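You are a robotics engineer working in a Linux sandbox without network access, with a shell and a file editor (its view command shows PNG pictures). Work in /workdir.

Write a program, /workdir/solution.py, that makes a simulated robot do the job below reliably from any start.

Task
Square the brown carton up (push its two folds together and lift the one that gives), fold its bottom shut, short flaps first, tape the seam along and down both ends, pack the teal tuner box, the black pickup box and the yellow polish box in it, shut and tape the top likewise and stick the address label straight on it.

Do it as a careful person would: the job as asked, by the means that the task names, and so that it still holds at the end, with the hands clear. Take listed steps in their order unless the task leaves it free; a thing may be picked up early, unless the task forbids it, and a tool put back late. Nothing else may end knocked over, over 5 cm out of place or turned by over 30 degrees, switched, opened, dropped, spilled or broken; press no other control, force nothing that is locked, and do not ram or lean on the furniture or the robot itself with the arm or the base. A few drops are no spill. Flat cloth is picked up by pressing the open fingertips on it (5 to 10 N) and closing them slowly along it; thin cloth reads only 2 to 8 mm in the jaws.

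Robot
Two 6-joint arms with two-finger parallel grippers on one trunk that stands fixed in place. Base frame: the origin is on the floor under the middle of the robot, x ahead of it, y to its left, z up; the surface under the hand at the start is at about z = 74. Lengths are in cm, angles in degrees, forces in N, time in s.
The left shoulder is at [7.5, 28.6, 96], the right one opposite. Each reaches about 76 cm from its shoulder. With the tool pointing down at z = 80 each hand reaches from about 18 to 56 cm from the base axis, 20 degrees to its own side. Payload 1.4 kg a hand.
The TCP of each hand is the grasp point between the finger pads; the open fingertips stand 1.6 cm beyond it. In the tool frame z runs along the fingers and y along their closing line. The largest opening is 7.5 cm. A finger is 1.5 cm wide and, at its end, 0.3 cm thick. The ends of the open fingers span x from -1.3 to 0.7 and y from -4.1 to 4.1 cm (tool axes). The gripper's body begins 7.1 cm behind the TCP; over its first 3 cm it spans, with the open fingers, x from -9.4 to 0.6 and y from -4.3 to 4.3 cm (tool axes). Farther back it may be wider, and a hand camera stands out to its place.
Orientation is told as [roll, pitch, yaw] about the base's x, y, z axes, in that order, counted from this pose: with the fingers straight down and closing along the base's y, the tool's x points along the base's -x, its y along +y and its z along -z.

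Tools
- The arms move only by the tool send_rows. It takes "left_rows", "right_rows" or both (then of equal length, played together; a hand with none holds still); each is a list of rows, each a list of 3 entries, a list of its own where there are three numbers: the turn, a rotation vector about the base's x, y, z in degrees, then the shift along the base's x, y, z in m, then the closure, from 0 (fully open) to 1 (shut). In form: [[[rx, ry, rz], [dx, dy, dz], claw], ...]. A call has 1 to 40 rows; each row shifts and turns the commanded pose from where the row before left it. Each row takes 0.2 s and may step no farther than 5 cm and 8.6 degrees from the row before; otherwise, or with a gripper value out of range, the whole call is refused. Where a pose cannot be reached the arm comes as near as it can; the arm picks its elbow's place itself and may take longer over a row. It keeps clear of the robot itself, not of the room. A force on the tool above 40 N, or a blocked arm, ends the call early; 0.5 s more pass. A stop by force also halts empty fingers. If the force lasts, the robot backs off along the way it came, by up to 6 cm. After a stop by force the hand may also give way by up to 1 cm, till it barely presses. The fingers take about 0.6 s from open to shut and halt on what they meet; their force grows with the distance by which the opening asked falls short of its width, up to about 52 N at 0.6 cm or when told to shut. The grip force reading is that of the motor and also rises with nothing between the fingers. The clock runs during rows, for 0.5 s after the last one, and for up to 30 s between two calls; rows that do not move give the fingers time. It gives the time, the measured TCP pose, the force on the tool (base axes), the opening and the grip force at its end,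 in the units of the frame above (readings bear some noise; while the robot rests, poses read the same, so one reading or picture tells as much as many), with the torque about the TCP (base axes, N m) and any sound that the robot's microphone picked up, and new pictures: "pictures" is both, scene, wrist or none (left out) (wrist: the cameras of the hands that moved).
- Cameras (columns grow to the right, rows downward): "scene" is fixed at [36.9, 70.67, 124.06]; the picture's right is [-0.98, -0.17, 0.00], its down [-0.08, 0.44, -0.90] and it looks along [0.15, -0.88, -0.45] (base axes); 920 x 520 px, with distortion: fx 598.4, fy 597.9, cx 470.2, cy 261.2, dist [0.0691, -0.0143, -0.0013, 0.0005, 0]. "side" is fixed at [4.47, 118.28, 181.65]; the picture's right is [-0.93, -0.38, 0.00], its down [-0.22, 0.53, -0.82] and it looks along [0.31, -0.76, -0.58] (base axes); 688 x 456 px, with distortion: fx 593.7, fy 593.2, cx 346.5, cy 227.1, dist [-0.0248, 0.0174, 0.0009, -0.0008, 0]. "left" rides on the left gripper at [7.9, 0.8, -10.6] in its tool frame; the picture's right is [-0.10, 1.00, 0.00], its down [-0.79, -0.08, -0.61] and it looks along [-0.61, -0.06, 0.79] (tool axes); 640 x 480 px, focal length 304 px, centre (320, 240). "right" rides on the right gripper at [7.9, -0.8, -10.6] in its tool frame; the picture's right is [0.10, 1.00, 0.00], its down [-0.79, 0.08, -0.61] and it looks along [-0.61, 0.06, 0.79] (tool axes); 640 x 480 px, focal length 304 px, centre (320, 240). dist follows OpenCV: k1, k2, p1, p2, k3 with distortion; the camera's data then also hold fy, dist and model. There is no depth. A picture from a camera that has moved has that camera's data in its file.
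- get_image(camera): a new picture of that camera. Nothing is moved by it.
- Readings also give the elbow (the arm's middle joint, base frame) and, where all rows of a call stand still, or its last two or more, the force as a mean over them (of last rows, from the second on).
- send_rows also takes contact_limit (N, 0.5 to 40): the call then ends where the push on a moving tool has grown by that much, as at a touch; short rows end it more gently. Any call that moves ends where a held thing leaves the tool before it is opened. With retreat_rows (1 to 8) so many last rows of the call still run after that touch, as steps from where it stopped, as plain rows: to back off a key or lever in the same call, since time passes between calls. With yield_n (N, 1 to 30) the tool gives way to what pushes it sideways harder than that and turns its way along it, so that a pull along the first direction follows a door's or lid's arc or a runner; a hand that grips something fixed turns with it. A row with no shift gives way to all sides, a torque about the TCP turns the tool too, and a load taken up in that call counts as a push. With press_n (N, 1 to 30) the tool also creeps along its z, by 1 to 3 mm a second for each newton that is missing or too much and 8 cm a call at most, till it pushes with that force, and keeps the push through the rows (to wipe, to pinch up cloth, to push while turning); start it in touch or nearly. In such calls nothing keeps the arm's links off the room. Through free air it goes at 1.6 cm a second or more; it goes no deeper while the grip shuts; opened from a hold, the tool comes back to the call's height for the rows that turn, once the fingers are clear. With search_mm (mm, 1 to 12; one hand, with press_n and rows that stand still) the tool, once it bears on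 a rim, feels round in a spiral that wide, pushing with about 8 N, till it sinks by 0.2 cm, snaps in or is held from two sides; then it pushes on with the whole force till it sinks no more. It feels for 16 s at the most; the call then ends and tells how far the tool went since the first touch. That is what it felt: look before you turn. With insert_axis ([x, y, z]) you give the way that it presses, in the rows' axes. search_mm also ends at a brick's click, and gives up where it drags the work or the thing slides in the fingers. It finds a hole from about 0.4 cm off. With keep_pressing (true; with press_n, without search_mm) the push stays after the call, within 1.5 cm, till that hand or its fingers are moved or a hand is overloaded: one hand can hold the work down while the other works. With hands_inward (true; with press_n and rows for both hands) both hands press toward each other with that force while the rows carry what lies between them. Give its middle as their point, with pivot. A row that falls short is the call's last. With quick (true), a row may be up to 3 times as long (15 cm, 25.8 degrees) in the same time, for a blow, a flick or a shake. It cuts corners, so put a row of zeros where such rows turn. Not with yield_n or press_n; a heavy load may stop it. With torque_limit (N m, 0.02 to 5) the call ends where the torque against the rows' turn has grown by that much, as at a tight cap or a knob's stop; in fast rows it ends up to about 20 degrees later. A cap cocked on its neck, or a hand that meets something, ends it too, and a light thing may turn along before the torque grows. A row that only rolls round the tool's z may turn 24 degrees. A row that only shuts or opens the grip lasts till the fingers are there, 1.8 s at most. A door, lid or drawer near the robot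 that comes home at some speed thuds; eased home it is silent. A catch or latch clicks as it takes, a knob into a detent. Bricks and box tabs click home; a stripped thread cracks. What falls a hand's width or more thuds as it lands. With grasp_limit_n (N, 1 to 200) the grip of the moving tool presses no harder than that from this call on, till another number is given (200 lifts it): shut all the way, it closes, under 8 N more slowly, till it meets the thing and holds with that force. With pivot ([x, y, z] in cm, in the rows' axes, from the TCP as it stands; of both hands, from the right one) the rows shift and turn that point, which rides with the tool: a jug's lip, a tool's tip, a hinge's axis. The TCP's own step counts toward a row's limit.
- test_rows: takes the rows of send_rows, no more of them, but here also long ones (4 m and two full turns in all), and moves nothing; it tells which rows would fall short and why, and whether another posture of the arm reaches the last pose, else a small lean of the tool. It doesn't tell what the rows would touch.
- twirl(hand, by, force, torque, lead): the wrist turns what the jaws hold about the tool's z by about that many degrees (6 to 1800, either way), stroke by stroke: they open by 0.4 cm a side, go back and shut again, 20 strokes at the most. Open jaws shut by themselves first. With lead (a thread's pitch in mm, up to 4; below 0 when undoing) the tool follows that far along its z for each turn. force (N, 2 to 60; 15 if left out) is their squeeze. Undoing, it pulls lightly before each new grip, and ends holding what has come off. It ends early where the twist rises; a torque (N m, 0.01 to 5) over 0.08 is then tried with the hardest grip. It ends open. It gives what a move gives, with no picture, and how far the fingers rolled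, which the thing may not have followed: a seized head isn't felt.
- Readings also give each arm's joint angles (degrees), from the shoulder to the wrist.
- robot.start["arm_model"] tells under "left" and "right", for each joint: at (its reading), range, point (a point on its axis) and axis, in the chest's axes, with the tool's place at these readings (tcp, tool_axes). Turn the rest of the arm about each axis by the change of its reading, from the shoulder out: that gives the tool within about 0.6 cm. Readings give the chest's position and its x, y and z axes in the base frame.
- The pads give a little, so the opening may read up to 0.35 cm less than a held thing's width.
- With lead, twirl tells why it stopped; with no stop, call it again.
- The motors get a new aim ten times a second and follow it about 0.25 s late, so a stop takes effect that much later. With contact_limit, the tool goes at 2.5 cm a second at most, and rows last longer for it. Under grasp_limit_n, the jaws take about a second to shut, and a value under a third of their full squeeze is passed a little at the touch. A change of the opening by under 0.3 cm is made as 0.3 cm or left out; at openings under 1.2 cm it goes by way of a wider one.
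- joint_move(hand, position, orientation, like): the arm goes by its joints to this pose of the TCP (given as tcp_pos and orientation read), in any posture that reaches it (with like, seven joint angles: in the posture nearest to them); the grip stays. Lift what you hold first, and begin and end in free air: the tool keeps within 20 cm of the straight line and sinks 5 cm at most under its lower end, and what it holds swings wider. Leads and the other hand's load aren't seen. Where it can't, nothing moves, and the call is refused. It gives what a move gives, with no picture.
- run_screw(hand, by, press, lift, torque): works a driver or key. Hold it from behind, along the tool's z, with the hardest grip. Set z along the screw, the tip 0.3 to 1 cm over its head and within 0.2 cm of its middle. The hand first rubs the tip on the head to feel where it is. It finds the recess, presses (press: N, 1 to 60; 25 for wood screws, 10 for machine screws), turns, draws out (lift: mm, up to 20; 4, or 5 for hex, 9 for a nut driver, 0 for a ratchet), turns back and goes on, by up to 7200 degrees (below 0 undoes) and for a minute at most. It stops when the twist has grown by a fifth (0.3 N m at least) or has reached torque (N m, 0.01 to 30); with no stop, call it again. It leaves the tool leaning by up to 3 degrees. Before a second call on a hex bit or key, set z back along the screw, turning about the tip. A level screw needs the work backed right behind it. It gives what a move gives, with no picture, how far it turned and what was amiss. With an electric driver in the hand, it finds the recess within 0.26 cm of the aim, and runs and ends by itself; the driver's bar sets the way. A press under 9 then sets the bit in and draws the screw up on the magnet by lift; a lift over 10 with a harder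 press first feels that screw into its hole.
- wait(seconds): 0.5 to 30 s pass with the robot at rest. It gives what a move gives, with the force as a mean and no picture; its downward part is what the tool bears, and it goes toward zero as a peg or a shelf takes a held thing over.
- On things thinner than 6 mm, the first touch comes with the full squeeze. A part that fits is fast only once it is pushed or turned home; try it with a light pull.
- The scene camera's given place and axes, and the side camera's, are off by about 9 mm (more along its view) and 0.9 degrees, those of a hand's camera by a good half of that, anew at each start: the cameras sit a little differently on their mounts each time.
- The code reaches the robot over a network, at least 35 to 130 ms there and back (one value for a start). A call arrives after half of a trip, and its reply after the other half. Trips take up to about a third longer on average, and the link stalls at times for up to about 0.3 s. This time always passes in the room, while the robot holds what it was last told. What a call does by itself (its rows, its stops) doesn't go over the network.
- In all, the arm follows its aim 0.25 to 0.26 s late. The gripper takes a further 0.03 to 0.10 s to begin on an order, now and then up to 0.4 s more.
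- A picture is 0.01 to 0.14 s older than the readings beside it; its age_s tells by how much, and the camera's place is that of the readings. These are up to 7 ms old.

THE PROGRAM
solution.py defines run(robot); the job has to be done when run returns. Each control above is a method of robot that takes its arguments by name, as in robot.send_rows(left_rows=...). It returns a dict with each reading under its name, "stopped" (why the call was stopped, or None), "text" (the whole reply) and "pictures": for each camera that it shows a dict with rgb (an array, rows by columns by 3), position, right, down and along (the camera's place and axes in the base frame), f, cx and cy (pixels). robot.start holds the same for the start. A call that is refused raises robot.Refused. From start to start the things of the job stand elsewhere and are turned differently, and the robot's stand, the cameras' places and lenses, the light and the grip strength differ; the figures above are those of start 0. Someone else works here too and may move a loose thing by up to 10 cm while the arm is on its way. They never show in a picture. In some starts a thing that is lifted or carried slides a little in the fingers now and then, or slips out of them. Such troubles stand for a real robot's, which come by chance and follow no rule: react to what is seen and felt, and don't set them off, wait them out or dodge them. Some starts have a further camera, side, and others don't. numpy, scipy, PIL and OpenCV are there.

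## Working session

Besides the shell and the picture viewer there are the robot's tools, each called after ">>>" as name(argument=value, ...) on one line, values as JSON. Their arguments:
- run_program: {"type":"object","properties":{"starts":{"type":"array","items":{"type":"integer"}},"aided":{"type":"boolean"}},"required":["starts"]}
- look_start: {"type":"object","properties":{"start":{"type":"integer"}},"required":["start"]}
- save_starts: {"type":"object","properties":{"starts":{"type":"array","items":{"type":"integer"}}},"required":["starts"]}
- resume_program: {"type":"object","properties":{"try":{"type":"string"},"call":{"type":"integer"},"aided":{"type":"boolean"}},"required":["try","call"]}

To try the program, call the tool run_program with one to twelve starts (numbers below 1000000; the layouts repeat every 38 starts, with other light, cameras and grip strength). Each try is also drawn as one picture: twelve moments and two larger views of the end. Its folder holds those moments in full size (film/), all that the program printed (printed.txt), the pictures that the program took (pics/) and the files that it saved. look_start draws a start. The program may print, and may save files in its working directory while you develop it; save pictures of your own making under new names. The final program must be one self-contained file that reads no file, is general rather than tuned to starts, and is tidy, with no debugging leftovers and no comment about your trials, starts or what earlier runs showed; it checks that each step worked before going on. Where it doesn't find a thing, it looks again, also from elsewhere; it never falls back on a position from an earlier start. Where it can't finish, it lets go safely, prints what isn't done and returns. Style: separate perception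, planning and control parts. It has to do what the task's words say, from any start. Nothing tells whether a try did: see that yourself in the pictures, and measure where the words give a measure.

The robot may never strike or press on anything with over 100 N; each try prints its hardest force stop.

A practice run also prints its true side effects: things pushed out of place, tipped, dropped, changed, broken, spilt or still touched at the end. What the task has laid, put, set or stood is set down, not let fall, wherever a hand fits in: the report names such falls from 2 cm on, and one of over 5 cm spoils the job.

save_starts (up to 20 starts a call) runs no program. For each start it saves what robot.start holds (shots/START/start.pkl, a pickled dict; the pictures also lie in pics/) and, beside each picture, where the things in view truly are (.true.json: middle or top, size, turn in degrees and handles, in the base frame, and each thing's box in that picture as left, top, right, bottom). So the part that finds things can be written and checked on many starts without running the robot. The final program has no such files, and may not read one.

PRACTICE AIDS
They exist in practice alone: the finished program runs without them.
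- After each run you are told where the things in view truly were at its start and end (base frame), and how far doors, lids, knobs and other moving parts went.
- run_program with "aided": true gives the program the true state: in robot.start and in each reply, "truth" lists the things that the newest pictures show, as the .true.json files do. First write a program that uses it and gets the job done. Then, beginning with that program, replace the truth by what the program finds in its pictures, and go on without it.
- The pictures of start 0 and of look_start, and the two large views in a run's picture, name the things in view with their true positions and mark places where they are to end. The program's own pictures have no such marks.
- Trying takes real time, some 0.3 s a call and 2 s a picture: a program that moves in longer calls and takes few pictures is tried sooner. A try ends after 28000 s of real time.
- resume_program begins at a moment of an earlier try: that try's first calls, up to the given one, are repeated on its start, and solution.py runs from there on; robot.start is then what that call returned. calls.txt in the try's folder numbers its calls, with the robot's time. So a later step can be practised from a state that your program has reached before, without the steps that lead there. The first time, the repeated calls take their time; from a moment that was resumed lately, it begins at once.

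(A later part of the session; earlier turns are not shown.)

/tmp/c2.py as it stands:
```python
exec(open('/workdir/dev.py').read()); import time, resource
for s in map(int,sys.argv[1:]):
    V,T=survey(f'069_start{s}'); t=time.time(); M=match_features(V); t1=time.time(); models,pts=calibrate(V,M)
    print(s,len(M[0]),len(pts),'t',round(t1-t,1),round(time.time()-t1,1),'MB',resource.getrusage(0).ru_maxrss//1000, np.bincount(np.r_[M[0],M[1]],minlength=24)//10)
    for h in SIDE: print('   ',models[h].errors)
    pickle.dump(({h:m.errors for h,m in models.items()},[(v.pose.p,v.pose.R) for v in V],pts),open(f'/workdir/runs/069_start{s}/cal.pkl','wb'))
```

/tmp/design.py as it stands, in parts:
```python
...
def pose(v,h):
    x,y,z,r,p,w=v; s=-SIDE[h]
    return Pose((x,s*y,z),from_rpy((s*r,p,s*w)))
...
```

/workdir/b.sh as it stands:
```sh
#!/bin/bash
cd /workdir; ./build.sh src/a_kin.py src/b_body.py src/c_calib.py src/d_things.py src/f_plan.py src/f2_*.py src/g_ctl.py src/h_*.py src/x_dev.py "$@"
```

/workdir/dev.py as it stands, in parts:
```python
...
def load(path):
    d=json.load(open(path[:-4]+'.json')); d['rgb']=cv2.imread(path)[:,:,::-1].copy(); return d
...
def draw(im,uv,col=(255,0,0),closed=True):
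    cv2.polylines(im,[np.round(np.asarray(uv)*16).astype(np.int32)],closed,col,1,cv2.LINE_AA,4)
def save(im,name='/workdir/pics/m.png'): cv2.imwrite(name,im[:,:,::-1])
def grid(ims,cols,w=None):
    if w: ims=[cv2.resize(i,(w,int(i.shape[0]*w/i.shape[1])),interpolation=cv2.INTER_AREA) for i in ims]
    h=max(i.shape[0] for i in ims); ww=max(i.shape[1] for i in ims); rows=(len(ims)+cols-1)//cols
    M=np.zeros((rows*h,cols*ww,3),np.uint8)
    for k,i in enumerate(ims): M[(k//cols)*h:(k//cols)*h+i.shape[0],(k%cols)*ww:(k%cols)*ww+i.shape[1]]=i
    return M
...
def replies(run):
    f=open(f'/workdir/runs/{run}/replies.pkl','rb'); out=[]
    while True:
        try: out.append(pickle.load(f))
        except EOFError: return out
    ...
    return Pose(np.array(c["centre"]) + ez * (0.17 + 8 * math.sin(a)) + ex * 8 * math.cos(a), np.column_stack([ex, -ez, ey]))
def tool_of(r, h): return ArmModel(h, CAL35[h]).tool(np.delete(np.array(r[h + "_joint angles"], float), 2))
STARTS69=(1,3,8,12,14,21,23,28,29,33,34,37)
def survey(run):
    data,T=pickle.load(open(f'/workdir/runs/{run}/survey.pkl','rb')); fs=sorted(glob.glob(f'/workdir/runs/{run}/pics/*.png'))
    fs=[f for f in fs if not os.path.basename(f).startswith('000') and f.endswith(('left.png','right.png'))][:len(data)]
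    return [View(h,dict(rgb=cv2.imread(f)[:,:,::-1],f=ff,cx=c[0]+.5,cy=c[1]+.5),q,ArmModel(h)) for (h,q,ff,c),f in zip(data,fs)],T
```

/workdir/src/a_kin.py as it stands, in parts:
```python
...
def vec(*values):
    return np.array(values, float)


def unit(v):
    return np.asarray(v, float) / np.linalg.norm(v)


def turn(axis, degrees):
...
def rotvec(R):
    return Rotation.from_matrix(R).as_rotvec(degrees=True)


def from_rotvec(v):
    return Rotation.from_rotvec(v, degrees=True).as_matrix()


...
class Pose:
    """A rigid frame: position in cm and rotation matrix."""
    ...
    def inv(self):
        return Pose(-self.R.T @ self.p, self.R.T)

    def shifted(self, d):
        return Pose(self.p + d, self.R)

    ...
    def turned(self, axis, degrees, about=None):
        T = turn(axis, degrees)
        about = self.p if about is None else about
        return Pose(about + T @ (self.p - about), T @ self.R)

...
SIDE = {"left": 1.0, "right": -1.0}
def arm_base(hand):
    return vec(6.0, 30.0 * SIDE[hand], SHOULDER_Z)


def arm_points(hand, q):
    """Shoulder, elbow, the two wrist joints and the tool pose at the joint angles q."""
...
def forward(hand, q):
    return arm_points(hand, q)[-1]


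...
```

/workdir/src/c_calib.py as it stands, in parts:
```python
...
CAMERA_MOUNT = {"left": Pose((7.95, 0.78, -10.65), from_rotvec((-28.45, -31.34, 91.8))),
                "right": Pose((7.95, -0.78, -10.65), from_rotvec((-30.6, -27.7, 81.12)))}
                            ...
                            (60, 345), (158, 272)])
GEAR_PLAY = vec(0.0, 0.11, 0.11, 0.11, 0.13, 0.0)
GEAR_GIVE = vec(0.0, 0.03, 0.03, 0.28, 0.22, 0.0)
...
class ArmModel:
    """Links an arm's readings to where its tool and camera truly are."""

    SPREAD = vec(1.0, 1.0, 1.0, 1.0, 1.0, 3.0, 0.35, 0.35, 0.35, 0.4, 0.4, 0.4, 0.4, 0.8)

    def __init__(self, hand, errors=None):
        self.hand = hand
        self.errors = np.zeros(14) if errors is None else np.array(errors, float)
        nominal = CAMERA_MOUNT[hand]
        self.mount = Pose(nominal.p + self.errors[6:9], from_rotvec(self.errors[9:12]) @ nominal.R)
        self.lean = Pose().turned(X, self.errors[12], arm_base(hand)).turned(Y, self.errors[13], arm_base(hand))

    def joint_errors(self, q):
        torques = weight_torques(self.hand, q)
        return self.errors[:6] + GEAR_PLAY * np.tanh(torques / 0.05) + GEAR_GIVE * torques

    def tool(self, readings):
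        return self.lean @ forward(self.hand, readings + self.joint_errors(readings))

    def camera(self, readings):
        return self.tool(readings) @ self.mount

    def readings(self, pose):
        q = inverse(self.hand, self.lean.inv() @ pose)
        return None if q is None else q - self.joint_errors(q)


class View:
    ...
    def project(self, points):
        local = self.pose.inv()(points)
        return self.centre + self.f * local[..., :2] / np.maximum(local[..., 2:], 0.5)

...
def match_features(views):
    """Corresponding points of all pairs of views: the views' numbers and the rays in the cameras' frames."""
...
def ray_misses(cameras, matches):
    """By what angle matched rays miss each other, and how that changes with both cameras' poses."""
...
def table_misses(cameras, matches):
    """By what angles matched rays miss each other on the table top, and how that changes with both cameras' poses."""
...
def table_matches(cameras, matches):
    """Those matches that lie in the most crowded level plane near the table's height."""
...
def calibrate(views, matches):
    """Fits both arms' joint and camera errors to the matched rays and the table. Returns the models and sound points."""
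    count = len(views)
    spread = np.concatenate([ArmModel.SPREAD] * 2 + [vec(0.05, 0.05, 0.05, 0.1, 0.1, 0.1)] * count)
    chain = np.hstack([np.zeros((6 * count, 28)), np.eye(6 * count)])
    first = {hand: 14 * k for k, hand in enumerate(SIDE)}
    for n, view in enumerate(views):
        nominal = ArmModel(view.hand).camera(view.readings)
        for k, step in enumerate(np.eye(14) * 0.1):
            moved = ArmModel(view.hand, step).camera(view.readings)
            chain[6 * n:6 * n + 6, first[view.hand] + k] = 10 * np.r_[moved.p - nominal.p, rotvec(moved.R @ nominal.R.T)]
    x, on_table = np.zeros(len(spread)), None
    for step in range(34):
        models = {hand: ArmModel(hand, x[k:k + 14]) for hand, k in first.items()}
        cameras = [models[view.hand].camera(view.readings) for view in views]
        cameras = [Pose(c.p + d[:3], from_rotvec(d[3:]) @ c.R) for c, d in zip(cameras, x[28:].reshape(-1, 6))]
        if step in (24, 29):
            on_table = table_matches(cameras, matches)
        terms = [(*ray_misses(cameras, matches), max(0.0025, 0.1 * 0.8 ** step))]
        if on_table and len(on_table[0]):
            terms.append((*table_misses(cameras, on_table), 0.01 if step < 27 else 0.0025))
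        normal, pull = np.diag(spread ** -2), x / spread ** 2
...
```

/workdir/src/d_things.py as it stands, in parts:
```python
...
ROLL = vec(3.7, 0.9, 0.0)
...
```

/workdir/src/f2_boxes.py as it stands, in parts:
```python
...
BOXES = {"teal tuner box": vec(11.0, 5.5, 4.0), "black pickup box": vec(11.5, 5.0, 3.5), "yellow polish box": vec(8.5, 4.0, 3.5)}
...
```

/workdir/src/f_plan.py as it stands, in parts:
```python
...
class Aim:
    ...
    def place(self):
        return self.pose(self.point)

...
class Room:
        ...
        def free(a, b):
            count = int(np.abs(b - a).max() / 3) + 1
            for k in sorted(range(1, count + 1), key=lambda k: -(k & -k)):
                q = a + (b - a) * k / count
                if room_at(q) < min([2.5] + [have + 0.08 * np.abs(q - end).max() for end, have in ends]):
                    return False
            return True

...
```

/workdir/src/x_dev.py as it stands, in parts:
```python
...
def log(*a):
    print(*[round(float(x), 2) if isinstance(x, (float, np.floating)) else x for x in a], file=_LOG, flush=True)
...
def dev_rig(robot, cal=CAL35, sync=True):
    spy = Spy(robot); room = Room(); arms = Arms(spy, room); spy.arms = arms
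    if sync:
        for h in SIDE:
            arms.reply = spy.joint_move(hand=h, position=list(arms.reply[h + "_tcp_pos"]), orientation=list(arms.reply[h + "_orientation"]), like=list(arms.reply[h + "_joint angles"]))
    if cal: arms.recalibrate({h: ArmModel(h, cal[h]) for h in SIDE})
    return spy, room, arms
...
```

View /workdir/pics/m.png

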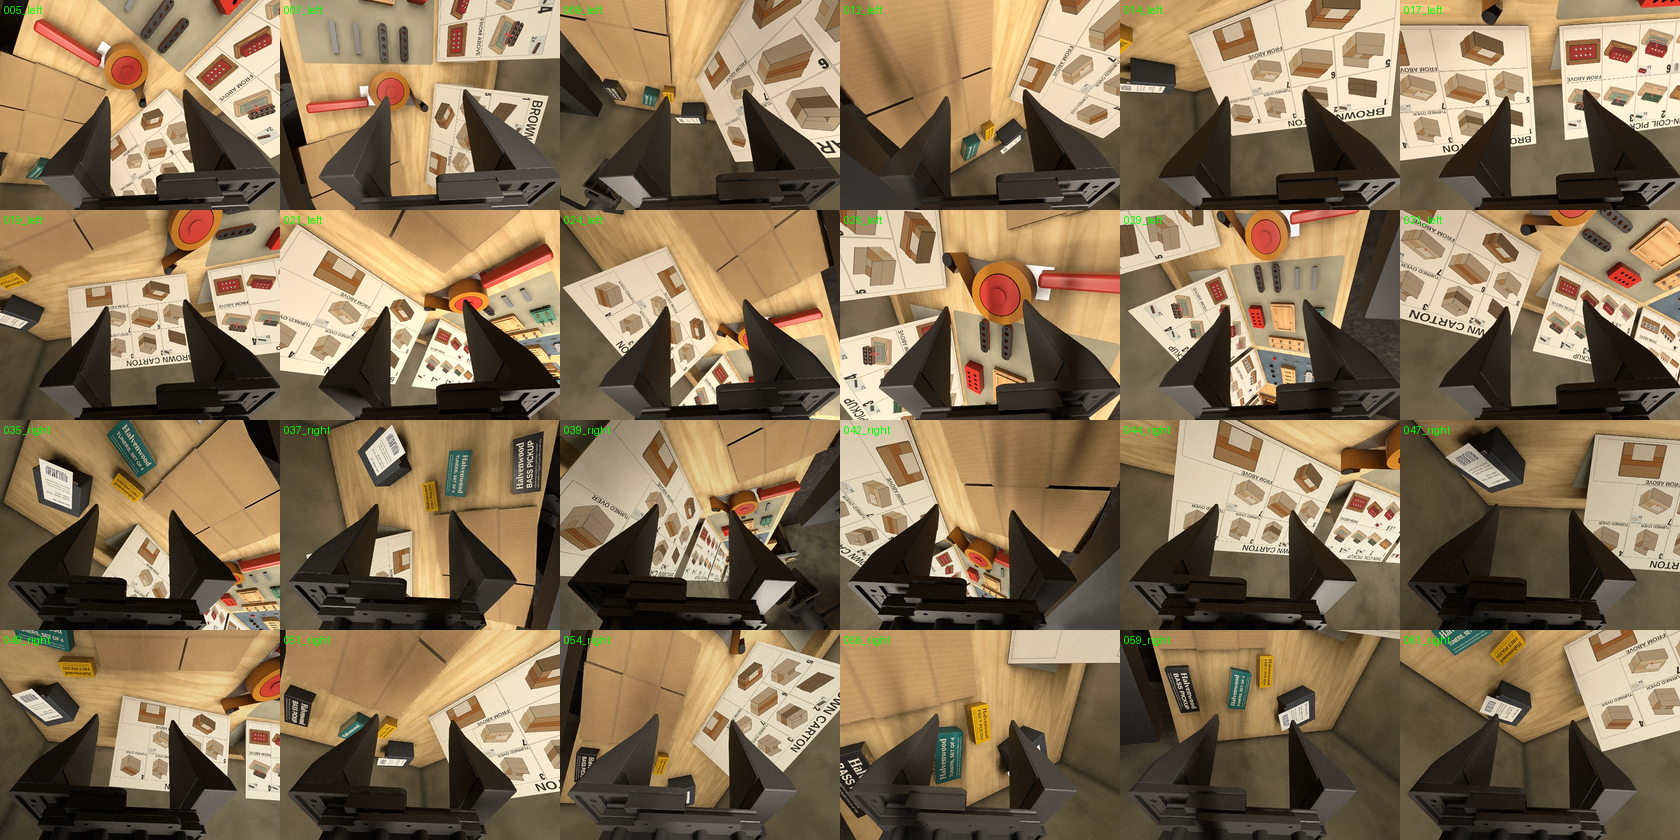

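```bash
cd /workdir && cat > /tmp/c3.py <<'E'
exec(open('/workdir/dev.py').read())
class M2:
    # 14 + base shift 3 + tool shift 3 (tool frame) + tool rot 3 + link lengths 3
    def __init__(s,h,e): s.h=h; s.e=e; s.m=ArmModel(h,e[:14])
    def tool(s,q):
        e=s.e; qq=q+s.m.joint_errors(q); sh,el,wr,ce,T=arm_points(s.h,qq)
        T=T.shifted(e[20]*unit(el-sh)+e[21]*unit(wr-el)+e[22]*unit(ce-wr))
        return (s.m.lean@T).shifted(e[14:17])@Pose((0,0,0),from_rotvec(e[17:20]))
    def camera(s,q): return s.tool(q)@s.m.mount
N=23
def fit(V,M,spread1,x0=None):
    count=len(V); spread=np.concatenate([spread1]*2+[vec(.05,.05,.05,.1,.1,.1)]*count)
    first={h:N*k for k,h in enumerate(SIDE)}; x=np.zeros(len(spread)); on=None
    for step in range(40):
        if step in (0,20):
            chain=np.hstack([np.zeros((6*count,2*N)),np.eye(6*count)])
            for n,v in enumerate(V):
                e=x[first[v.hand]:first[v.hand]+N]; no=M2(v.hand,e).camera(v.readings)
                for k,st in enumerate(np.eye(N)*.1):
                    mv=M2(v.hand,e+st).camera(v.readings); chain[6*n:6*n+6,first[v.hand]+k]=10*np.r_[mv.p-no.p,rotvec(mv.R@no.R.T)]
        mo={h:M2(h,x[k:k+N]) for h,k in first.items()}; cams=[mo[v.hand].camera(v.readings) for v in V]
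        cams=[Pose(c.p+d[:3],from_rotvec(d[3:])@c.R) for c,d in zip(cams,x[2*N:].reshape(-1,6))]
        if step in (24,29,34): on=table_matches(cams,M)
        terms=[(*ray_misses(cams,M),max(.0025,.1*.8**step))]
        if on and len(on[0]): terms.append((*table_misses(cams,on),.01 if step<27 else .0025))
        no,pull=np.diag(spread**-2),x/spread**2; c=[]
        for mi,sl,sc in terms:
            w=1/(1+(mi/sc)**2)/sc; sl*=w[:,None]; no+=chain.T@(sl.T@sl)@chain; pull+=chain.T@(sl.T@(mi*w))
        x-=np.linalg.solve(no,pull)
    d=x[2*N:].reshape(-1,6)
    return x,cams,np.sqrt((d[:,:3]**2).mean()),np.sqrt((d[:,3:]**2).mean()),len(on[0])
base=np.r_[1,1,1,3,3,3,.35,.35,.35,.4,.4,.4,.4,.8]; e=1e-3
VAR={'old':np.r_[ArmModel.SPREAD,[e]*9],'shift':np.r_[base,[1.5]*3,[e]*6],'toolrot':np.r_[base,[e]*3,[3]*3,[e]*3],'all':np.r_[base,[1.5]*3,[3]*3,[.3]*3]}
if __name__=='__main__':
  for s in map(int,sys.argv[1:]):
    V,T=survey(f'069_start{s}'); M=match_features(V); pickle.dump(M,open(f'/workdir/runs/069_start{s}/matches.pkl','wb'))
    for n,sp in VAR.items():
        x,cams,a,b,k=fit(V,M,sp); print(s,n,'res %.3f %.3f'%(a,b),k)
        if n!='old': print('    ',x[:N].round(1)); print('    ',x[N:2*N].round(1))
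E
export OMP_NUM_THREADS=1 OPENBLAS_NUM_THREADS=1; python /tmp/c3.py 29 21 > /tmp/o1 & python /tmp/c3.py 28 23 > /tmp/o2; wait; cat /tmp/o1 /tmp/o2 | tr -s ' '
```

```text
29 old res 0.029 0.082 435
29 shift res 0.022 0.079 476
 [ 0.4 0.5 0.3 -3.4 -1.1 1. -0.5 -0.2 0. -0.2 0.2 0. 0.2 -1.3 -1.3 0.1 0.3 -0. 0. 0. -0. 0. -0. ]
 [-0.2 0.2 0. 5.1 0.9 -0.7 -0.7 0.1 1.1 0.1 0.3 -0. 0.1 -0.9 1.3 -0.1 -0.5 0. 0. -0. -0. -0. -0. ]
29 toolrot res 0.028 0.082 478
 [ 2.7 0.3 0.3 -3.2 -1.1 0.9 -0.4 -0.1 -0. 0. -0.1 0. -0. -1.2 -0. 0. 0. -0.2 0.4 -0.1 -0. -0. -0. ]
 [-2.7 0.1 0.5 4.7 0.9 -0.3 -0.7 0. 1.3 0. 0.1 -0. -0.1 -0.7 0. -0. -0. 0.1 0.2 -0.4 -0. -0. 0. ]
29 all res 0.021 0.077 472
 [ 0.4 0.5 0.3 -3.4 -1.1 0.9 -0.4 -0.1 0.1 0. -0.1 0. 0.2 -1.3 -1.4 0.1 0.3 -0.2 0.3 -0.1 -0.1 0.1 -0.1]
 [-0.2 0.2 0. 5.1 0.9 -0.3 -0.7 0. 1.1 0. 0.1 -0. 0.1 -0.8 1.4 -0.1 -0.5 0.1 0.3 -0.4 -0.1 -0. -0. ]
21 old res 0.022 0.062 345
21 shift res 0.019 0.059 334
 [-0.3 -0.2 -0. 1.1 -0.1 -4.5 -0.3 -0.6 1. -0.5 -0.1 0.2 0.1 -0.6 -0.2 -0.2 -0.3 -0. -0. 0. -0. -0. 0. ]
 [-0.4 0.1 0.3 1.3 -2.3 -2.7 -0.5 0.6 0.3 0.2 0. -0.2 -0.2 -0.9 0.2 0.2 -0.1 0. 0. -0. -0. 0. -0. ]
21 toolrot res 0.022 0.061 344
 [ 0.1 0. -0.1 1. -0.1 -1.4 -0.3 -0.3 1. 0. 0.1 0.1 0.1 -0.6 -0. -0. -0. -0.6 -0.2 3.2 0. 0. 0. ]
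 [-0.7 0.4 0.1 1.2 -2.3 -0.3 -0.5 0.4 0.3 -0.1 -0. -0.1 -0.1 -0.9 0. 0. 0. 0.3 0.1 -2.4 0. 0. -0. ]
21 all res 0.018 0.056 335
 [-0.4 -0.2 -0.1 1.1 -0.1 -1.5 -0.3 -0.3 1. 0. 0.1 0.1 0.1 -0.6 -0.1 -0.2 -0.3 -0.6 -0.2 3.2 -0. -0. 0. ]
 [-0.4 0.3 0.2 1.2 -2.3 -0.4 -0.5 0.4 0.4 -0.1 -0. -0.1 -0.1 -1. 0.1 0.2 -0.1 0.3 0.1 -2.5 -0.1 0.1 -0.1]
28 old res 0.026 0.055 410
28 shift res 0.019 0.055 403
 [-0.4 0.4 -0.6 4.3 -1.6 -1.3 -0. 0.6 -0.6 0.4 -0.7 -0.1 0.3 -0.8 1.1 0.1 -0.6 0. -0. -0. -0. 0. -0. ]
 [ 0.1 0.3 -0.4 -1.9 0. -1. -0.4 -0. 0.5 -0.3 0.3 -0. -0.2 -0.9 -1.1 -0.1 -0.1 -0. 0. -0. -0. 0. 0. ]
28 toolrot res 0.026 0.054 411
 [-2.4 0.5 -0.3 3.9 -1.6 -2. -0.1 0.5 -0.5 -0.1 -0.1 -0.1 0.4 -0.6 0. 0. -0. 0.5 -0.6 -0.6 -0. 0. 0. ]
 [ 2. 0.1 -0.3 -1.9 0. -0.6 -0.3 -0. 0.6 0. 0. -0. -0.1 -0.7 -0. -0. -0. -0.3 0.2 -0.5 -0. -0. 0. ]
28 all res 0.019 0.054 409
 [-0.4 0.5 -0.6 4.2 -1.6 -2. -0.1 0.5 -0.7 -0.1 -0.2 -0.1 0.3 -0.8 1.1 0.1 -0.4 0.5 -0.6 -0.6 -0.1 0.1 -0.1]
 [ 0.1 0.2 -0.3 -1.9 0. -0.5 -0.3 -0. 0.5 0. 0. 0. -0.2 -0.9 -1.1 -0.1 0.1 -0.3 0.2 -0.5 -0. 0. 0.1]
23 old res 0.021 0.071 463
23 shift res 0.021 0.069 456
 [-0.2 -0.5 0.2 -2.4 0.6 1.8 0.7 0.1 -0.3 -0. -0.5 -0. 0.2 -0.5 0.2 -0. 0.2 -0. -0. -0. -0. 0. -0. ]
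 [-0.1 0.1 0.1 -4.2 -2. -5.2 -0.3 0.3 -0.4 0.3 -0.5 -0.2 -0.2 -0.8 -0.2 0. 0.3 0. -0. -0. -0. 0. -0. ]
23 toolrot res 0.021 0.071 458
 [-0.4 -0.4 0.2 -2.4 0.6 0.9 0.6 0. -0.4 0. 0.1 -0. 0.1 -0.7 0. -0. 0. -0.1 -0.6 -1. 0. 0. -0. ]
 [ 0.2 0.1 -0.1 -4. -2. -2.4 -0.3 0.1 -0.5 -0. -0.2 -0.1 -0.2 -1. -0. 0. 0. 0.3 -0.3 -2.9 0. 0. -0. ]
23 all res 0.019 0.068 459
 [-0.2 -0.3 -0. -2.3 0.6 0.9 0.6 0. -0.3 0. 0.1 -0. 0.1 -0.6 0.1 -0. -0.1 -0.1 -0.6 -0.9 -0. 0. -0.3]
 [-0.1 0.2 0.1 -4.2 -2. -2.5 -0.3 0.1 -0.4 -0. -0.2 -0.1 -0.2 -0.9 -0.1 0. 0.3 0.3 -0.3 -2.9 -0.1 0. -0.1]
```

```bash
cd /workdir && python - <<'E'
exec(open('/workdir/dev.py').read())
for s in (29,28,21):
    R=replies(f'069_start{s}')
    for h in SIDE:
        d=np.array([np.array(r[h+'_tcp_pos'])-forward(h,np.delete(np.array(r[h+'_joint angles']),2)).p for n,r,t in R])
        print(s,h,d.mean(0),d.std(0))
    r=pickle.load(open(f'shots/{s}/start.pkl','rb')); am=r['arm_model']
    for h in SIDE: print(h,[ (j['point']) for j in am[h]['joints']][:3] if 'joints' in am[h] else list(am[h])[:10], r['chest position'])
E
```

```text
29 left [-0.   -0.02  0.03] [0.01 0.02 0.03]
29 right [ 0.   -0.01  0.01] [0.01 0.02 0.03]
left ['at', 'range', 'point', 'axis', 'slides', 'tcp', 'tool_axes'] [-0.01, 0.01, 96.01]
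right ['at', 'range', 'point', 'axis', 'slides', 'tcp', 'tool_axes'] [-0.01, 0.01, 96.01]
28 left [0.   0.02 0.02] [0.02 0.02 0.02]
28 right [-0.   -0.    0.02] [0.02 0.02 0.03]
left ['at', 'range', 'point', 'axis', 'slides', 'tcp', 'tool_axes'] [0.01, 0.0, 95.98]
right ['at', 'range', 'point', 'axis', 'slides', 'tcp', 'tool_axes'] [0.01, 0.0, 95.98]
21 left [-0.02 -0.01  0.03] [0.02 0.02 0.02]
21 right [-0.01  0.    0.02] [0.02 0.02 0.02]
left ['at', 'range', 'point', 'axis', 'slides', 'tcp', 'tool_axes'] [0.01, -0.02, 96.01]
right ['at', 'range', 'point', 'axis', 'slides', 'tcp', 'tool_axes'] [0.01, -0.02, 96.01]
```

```bash
cd /workdir && python - <<'E'
p='src/c_calib.py'; s=open(p).read()
s=s.replace("""    SPREAD = vec(1.0, 1.0, 1.0, 1.0, 1.0, 3.0, 0.35, 0.35, 0.35, 0.4, 0.4, 0.4, 0.4, 0.8)

    def __init__(self, hand, errors=None):
        self.hand = hand
        self.errors = np.zeros(14) if errors is None else np.array(errors, float)
        nominal = CAMERA_MOUNT[hand]
        self.mount = Pose(nominal.p + self.errors[6:9], from_rotvec(self.errors[9:12]) @ nominal.R)
        self.lean = Pose().turned(X, self.errors[12], arm_base(hand)).turned(Y, self.errors[13], arm_base(hand))
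""","""    SPREAD = vec(0.5, 0.5, 0.5, 2.5, 1.8, 3.0, 0.35, 0.35, 0.5, 0.4, 0.4, 0.4, 0.3, 0.4, 0.4, 0.4, 0.4)
    USUAL_POSTURE = vec(25, 20, 100, 60, 90, 25)

    def __init__(self, hand, errors=None):
        \"\"\"The errors are those of the six joints, the camera's place and turn, the base's lean and the tool's place.\"\"\"
        self.hand = hand
        self.errors = np.zeros(len(self.SPREAD)) if errors is None else np.array(errors, float)
        nominal, usual = CAMERA_MOUNT[hand], self.USUAL_POSTURE
        self.mount = Pose(nominal.p + self.errors[6:9], from_rotvec(self.errors[9:12]) @ nominal.R)
        self.lean = Pose(R=turn(Y, self.errors[13] + BASE_LEAN) @ turn(X, self.errors[12]))
        self.lean = self.lean.shifted(forward(hand, usual).p - self.tool(usual).p + self.errors[14:])
""")
s=s.replace("GEAR_PLAY = ","BASE_LEAN = -0.9\nGEAR_PLAY = ",1)
s=s.replace("""    count = len(views)
    spread""","""    count, size = len(views), len(ArmModel.SPREAD)
    spread""").replace("np.zeros((6 * count, 28))","np.zeros((6 * count, 2 * size))").replace("{hand: 14 * k for","{hand: size * k for").replace("np.eye(14)","np.eye(size)").replace("x[k:k + 14]","x[k:k + size]").replace("x[28:]","x[2 * size:]")
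open(p,'w').write(s)
p='dev.py'; s=open(p).read()
s+='''
def calibrated(s,run='069'):
    V,T=survey(f'{run}_start{s}'); e,poses,pts=pickle.load(open(f'/workdir/runs/{run}_start{s}/cal.pkl','rb'))
    for v,(p,R) in zip(V,poses): v.pose=Pose(p,R)
    return V,T,{h:ArmModel(h,e[h]) for h in e},pts
'''
open(p,'w').write(s)
E
export OMP_NUM_THREADS=1 OPENBLAS_NUM_THREADS=1; sed -i 's/, np.bincount.*$/)/' /tmp/c2.py; python /tmp/c2.py 1 3 8 12 14 21 > /tmp/o1 & python /tmp/c2.py 23 28 29 33 34 37 > /tmp/o2; wait; cat /tmp/o1 /tmp/o2 | tr -s ' ' | grep -v MB
cat > /tmp/ortho.py <<'E'
exec(open('/workdir/dev.py').read())
ims=[]
for s in STARTS69[:6]:
    V,T,mo,pts=calibrated(s); xs,ys=np.meshgrid(np.arange(85,8,-.2),np.arange(55,-65,-.2),indexing='ij'); G=np.stack([xs,ys,xs*0+74.3],-1); st=[]
    for v in V:
        uv=v.project(G).astype(np.float32); ok=cv2.remap(v.free,uv[...,0],uv[...,1],0)>0; im=cv2.remap(v.rgb,uv[...,0],uv[...,1],1).astype(np.float32); im[~ok]=np.nan; st.append(im)
    im=np.nan_to_num(np.nanmedian(st,0)).astype(np.uint8)
    f=lambda P:np.stack([(55-P[:,1])*5,(85-P[:,0])*5],1)
    c=T['brown carton']; draw(im,f(Pose(c['centre'],turn(Z,c['yaw']))([(-11,-13.15,0),(27,-13.15,0),(27,13.15,0),(-11,13.15,0)])),(0,0,255))
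    for p in f(pts[(pts[:,2]>83)][::3]).astype(int): cv2.circle(im,tuple(map(int,p)),1,(0,255,0))
    ims.append(im)
save(grid(ims,3))
E
python /tmp/ortho.py 2>/dev/null
```

```text
 [ 0.57 0.46 0.08 -1.08 3.03 0.28 0.04 0.66 -0.59 -0.12 -0.01 -0.2 -0.18 -0.2 0.01 -0.07 -0.12]
 [ 0.57 0.21 0.22 -0.61 1.29 3.21 -0.34 0.17 0.83 0.39 0.2 0.02 0.03 -0.05 -0.01 0.07 0.16]
 [ 0.04 0.42 -0.1 -2.56 0.66 -1.2 -0.14 0.41 0.41 -0.39 0.18 -0.11 0.03 -0.34 -0.01 -0.22 -0.11]
 [ 0.03 -0.06 0.45 -1.1 0.1 3.98 0.1 0.12 0. -0.11 0.05 0.05 0.04 -0.3 0.01 0.22 -0.02]
 [-0.23 -0.02 0.15 1.28 -1.8 -2.15 0.01 -0.19 0.34 -0.44 -0.38 0.08 0.19 0.17 0.12 -0.08 -0.01]
 [-0.12 0.35 -0.14 -3.13 0.52 1.59 0.62 -0.51 -0.42 -0.2 0.68 0.17 0.11 -0.04 -0.12 0.08 0.06]
 [ 0.14 0.2 0.13 0.57 0.64 -0.6 -0.43 0.36 0.18 0.28 0.09 -0.08 0.11 -0.21 -0.06 0.23 -0.02]
 [ 0.11 0.03 -0.2 1.17 0.34 -2.44 -0.16 0.08 -0.45 0.54 0.54 -0.08 -0.22 0.22 0.06 -0.23 0.03]
 [ 0.02 0.84 -0.25 1.39 0.09 1.5 -0.09 0.27 0.43 -0.14 -0.13 -0.08 0.13 -0.52 -0.01 0.25 0. ]
 [ 0.01 0.47 0.03 1.09 -0.27 0.63 -0.26 -0.36 0.15 -0.45 0.16 0.1 -0.09 -0.16 0.01 -0.25 0.08]
 [-0.37 -0.13 -0.02 1.09 -0.05 -4.47 -0.32 -0.61 1.01 -0.54 -0.06 0.27 0.14 0.19 0.03 0.29 -0.1 ]
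 [-0.34 0.16 0.27 1.28 -2.25 -2.68 -0.49 0.56 0.32 0.2 0.05 -0.22 -0.14 -0.11 -0.03 -0.29 -0.07]
 [-0.15 -0.38 0.15 -2.34 0.59 1.75 0.71 0.07 -0.31 -0.05 -0.53 -0.07 0.14 0.21 -0.03 -0.47 0.06]
 [-0.19 0.13 0.06 -4.17 -2.03 -5.25 -0.29 0.33 -0.46 0.28 -0.46 -0.15 -0.17 -0.04 0.03 0.47 0.04]
 [-0.12 0.39 -0.52 4.28 -1.6 -1.32 -0.05 0.59 -0.66 0.39 -0.7 -0.13 0.28 0.1 0.01 0.2 -0.18]
 [-0.11 0.26 -0.34 -1.88 0.02 -0.98 -0.37 -0.02 0.56 -0.25 0.26 -0.02 -0.2 -0.02 -0.01 -0.2 -0.1 ]
 [ 0.15 0.45 0.27 -3.37 -1.11 0.99 -0.49 -0.17 0.04 -0.17 0.24 0.04 0.18 -0.36 -0.05 0.32 0.02]
 [ 0.07 0.16 0.07 5.12 0.9 -0.64 -0.7 0.07 1.13 0.09 0.31 -0.04 0.06 0.01 0.05 -0.32 -0.02]
 [-0.09 0.03 -0.59 3.96 -0.03 -0.55 -0.6 0.17 0.29 0.51 0.04 -0.01 0.04 0.26 -0.07 0.47 -0.05]
 [-0.18 0.29 -0.27 1.13 -1.59 -0.05 -0.52 0.26 0.17 0.01 0.36 -0.1 -0.15 -0.12 0.07 -0.47 -0.18]
 [-0.5 0.24 -0.07 0.74 -2.7 2.64 -0.61 -0.55 0.95 0.14 -0.63 0.1 0.27 0.08 -0.02 0.03 0.06]
 [-0.49 0.23 -0.09 0.02 -1.85 -0.8 0.31 0.43 0.34 0.18 0.11 -0.14 -0.2 0.02 0.02 -0.03 0.08]
 [ 0.05 0.2 0.07 2.17 -0.94 2.27 0.02 -0.15 0.35 -0.04 0.02 0.05 0.16 -0.12 0.16 0.65 -0.14]
 [ 0.26 0.09 -0.05 3.87 2.64 -0.32 0.44 -0.2 -0.34 0.16 -0.31 -0.01 -0.04 -0.01 -0.16 -0.65 0.06]
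```

View /workdir/pics/m.png

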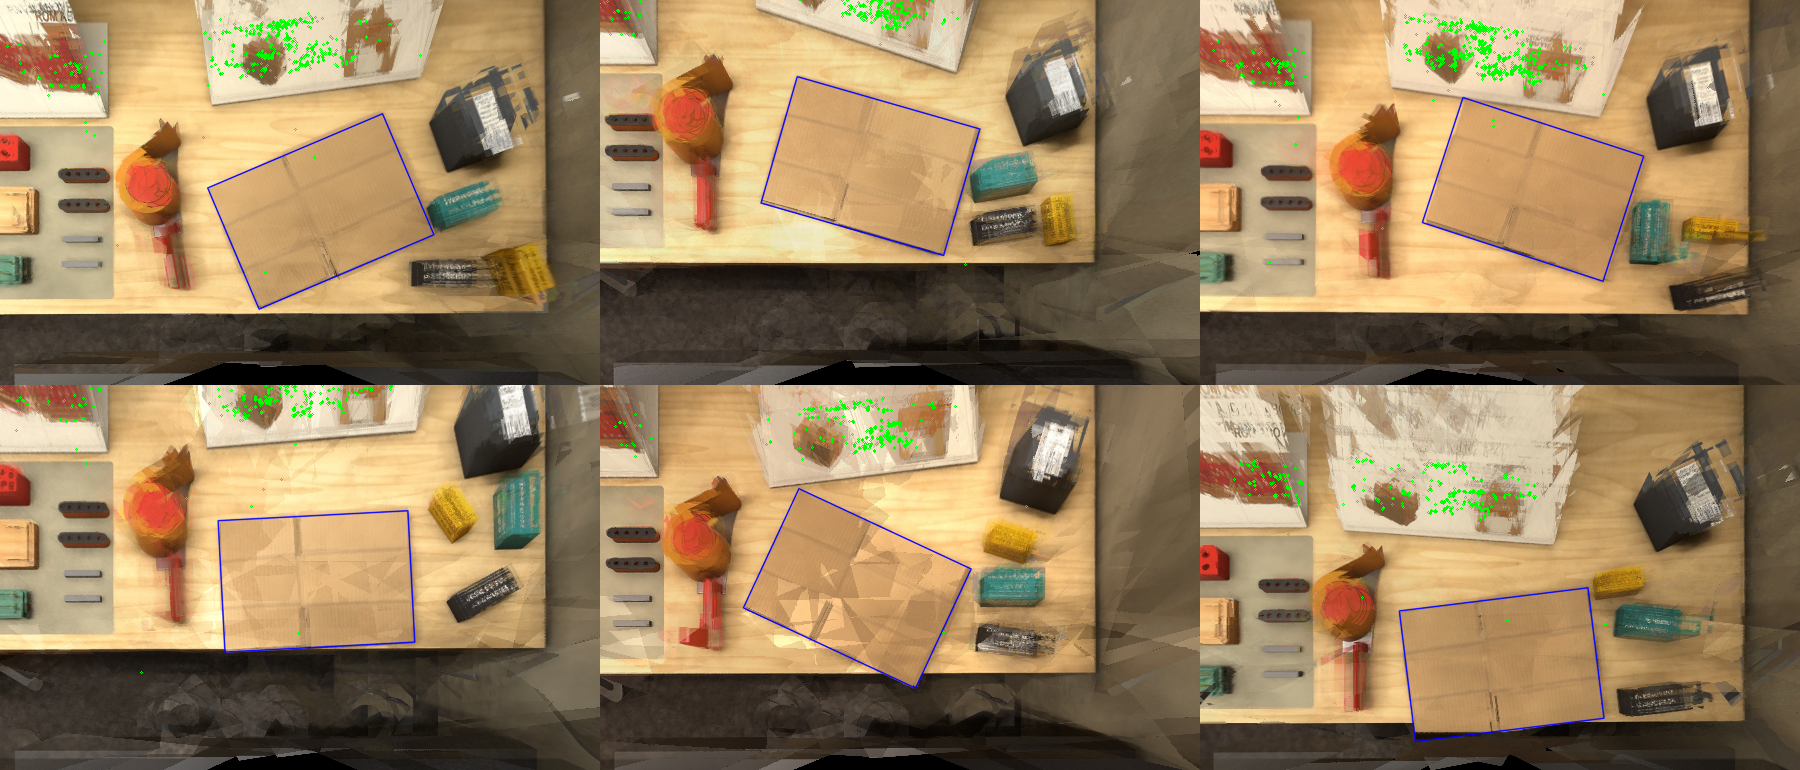

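```bash
cd /workdir
cat > /tmp/col.py <<'E'
exec(open('/workdir/dev.py').read())
def chroma(rgb):
    l=np.log(rgb.astype(np.float32)+6); return np.stack([l[...,0]-l[...,1],l[...,2]-l[...,1],l.mean(-1)],-1)
def grab(v,P):
    uv=v.project(P); ok=(uv>2).all(1)&(uv<(637,477)).all(1)&(v.pose.inv()(P)[:,2]>5); uv=uv[ok].round().astype(int); uv=uv[v.free[uv[:,1],uv[:,0]]>0]
    return chroma(v.blur[uv[:,1],uv[:,0]])
def rect(t,a,b,z,x=0,y=0): return Pose((*t['centre'][:2],z),turn(Z,t['yaw']))(np.array([(x+i*a,y+j*b,0) for i in np.linspace(-1,1,9) for j in np.linspace(-1,1,5)]))
D={}
for s in STARTS69:
    V,T,mo,pts=calibrated(s); c=T['brown carton']; g=T['red tape gun']; L=T['address label']
    for v in V: v.blur=cv2.blur(v.rgb,(3,3))
    P={'card':rect(c,16,11,75.1,8),'table':np.vstack([rect(c,1,10,74,-13),rect(c,12,.6,74,8,14.6)]),'red':np.vstack([rect(g,4,.5,78.7,-10,-1.7),rect(g,1.6,1.6,79.8,3.7,.9)]),
       'roll':Pose((*g['centre'][:2],79.5),turn(Z,g['yaw']))(np.array([ROLL+turn(Z,a)@X*4.6 for a in range(0,360,10)])),'label':rect(L,3,5,81.5)}
    for n in BOXES: P[n[:5]]=rect(T[n],BOXES[n][0]/2-.6,BOXES[n][1]/2-.5,74+BOXES[n][2])
    P['feeder']=rect(L,.5,4,81.4,5)
    for h in SIDE:
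        tb=np.median(np.vstack([grab(v,P['table']) for v in V if v.hand==h]),0); print(s,h,tb,'card',np.median(np.vstack([grab(v,P['card']) for v in V if v.hand==h]),0)-tb)
        for n in P:
            D.setdefault(n,[]).append(np.vstack([grab(v,P[n]) for v in V if v.hand==h])-tb)
im=np.full((800,1600,3),255,np.uint8); cols=dict(card=(160,90,30),table=(200,200,120),red=(255,0,0),roll=(255,140,0),label=(180,180,255),teal=(0,160,160),black=(0,0,0),yello=(220,220,0),feeder=(90,90,200))
for n in D:
    d=np.vstack(D[n]); print(n,np.percentile(d,[5,25,50,75,95],axis=0).T.round(2).tolist())
    for a,b,l in d[::max(1,len(d)//1500)]:
        cv2.circle(im,(int(400+a*230),int(400-b*280)),1,cols[n.strip()],-1); cv2.circle(im,(int(1400+l*230),int(400-b*280)),1,cols[n.strip()],-1)
save(im)
E
python /tmp/col.py
```

```text
1 left [ 0.17 -0.38  5.3 ] card [ 0.05 -0.01 -0.25]
1 right [ 0.15 -0.35  5.32] card [ 0.07 -0.03 -0.28]
3 left [ 0.18 -0.37  5.22] card [ 0.07 -0.02 -0.22]
3 right [ 0.09 -0.31  5.37] card [ 0.11 -0.05 -0.15]
8 left [ 0.22 -0.39  5.22] card [ 0.05 -0.01 -0.22]
8 right [ 0.22 -0.41  5.2 ] card [ 0.05 -0.01 -0.13]
12 left [ 0.2  -0.37  5.23] card [ 0.04 -0.   -0.22]
12 right [ 0.05 -0.3   5.43] card [ 0.16 -0.03 -0.17]
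14 left [ 0.23 -0.41  5.13] card [ 0.05 -0.01 -0.22]
14 right [ 0.04 -0.34  5.42] card [ 0.18 -0.04 -0.14]
21 left [ 0.21 -0.38  5.18] card [ 0.04 -0.01 -0.22]
21 right [ 0.19 -0.38  5.16] card [ 0.05 -0.02 -0.22]
23 left [ 0.14 -0.29  5.21] card [ 0.04 -0.   -0.23]
23 right [ 0.07 -0.26  5.31] card [ 0.09 -0.02 -0.16]
28 left [ 0.18 -0.32  5.2 ] card [ 0.04 -0.01 -0.23]
28 right [ 0.16 -0.32  5.25] card [ 0.05 -0.01 -0.23]
29 left [ 0.27 -0.41  5.2 ] card [ 0.05 -0.01 -0.25]
29 right [ 0.14 -0.31  5.33] card [ 0.1  -0.06 -0.19]
33 left [ 0.19 -0.37  5.17] card [ 0.05 -0.01 -0.23]
33 right [ 0.18 -0.37  5.27] card [ 0.09 -0.03 -0.2 ]
34 left [ 0.14 -0.32  5.09] card [ 0.04  0.   -0.21]
34 right [ 0.13 -0.32  5.15] card [ 0.03  0.   -0.22]
37 left [ 0.18 -0.32  5.29] card [ 0.06 -0.01 -0.19]
37 right [ 0.14 -0.31  5.33] card [ 0.09 -0.02 -0.16]
card [[0.03, 0.04, 0.06, 0.08, 0.16], [-0.06, -0.03, -0.02, -0.0, 0.01], [-0.41, -0.28, -0.2, -0.14, -0.06]]
table [[-0.08, -0.03, 0.0, 0.02, 0.08], [-0.04, -0.02, 0.0, 0.02, 0.09], [-0.23, -0.09, 0.0, 0.07, 0.14]]
red [[0.2, 0.6, 0.79, 0.92, 0.99], [0.05, 0.13, 0.15, 0.2, 0.27], [-0.87, -0.61, -0.5, -0.36, -0.06]]
roll [[0.16, 0.22, 0.24, 0.25, 0.27], [-0.75, -0.7, -0.63, -0.49, -0.23], [-0.57, -0.45, -0.39, -0.32, -0.21]]
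label [[-0.17, -0.15, -0.13, -0.1, -0.04], [0.25, 0.27, 0.28, 0.3, 0.33], [-0.1, 0.06, 0.13, 0.19, 0.29]]
teal  [[-1.05, -0.88, -0.61, -0.4, -0.18], [0.19, 0.24, 0.26, 0.28, 0.31], [-1.06, -0.8, -0.64, -0.42, -0.04]]
black [[-0.14, -0.11, -0.07, -0.02, 0.05], [0.07, 0.22, 0.25, 0.28, 0.32], [-1.63, -1.23, -0.77, -0.35, 0.02]]
yello [[0.06, 0.11, 0.13, 0.16, 0.22], [-1.59, -1.38, -1.19, -0.97, -0.34], [-1.08, -0.83, -0.67, -0.53, -0.31]]
feeder [[-0.2, -0.15, -0.11, -0.05, 0.07], [-0.05, 0.22, 0.29, 0.32, 0.37], [-1.32, -1.03, -0.93, -0.74, -0.24]]
```

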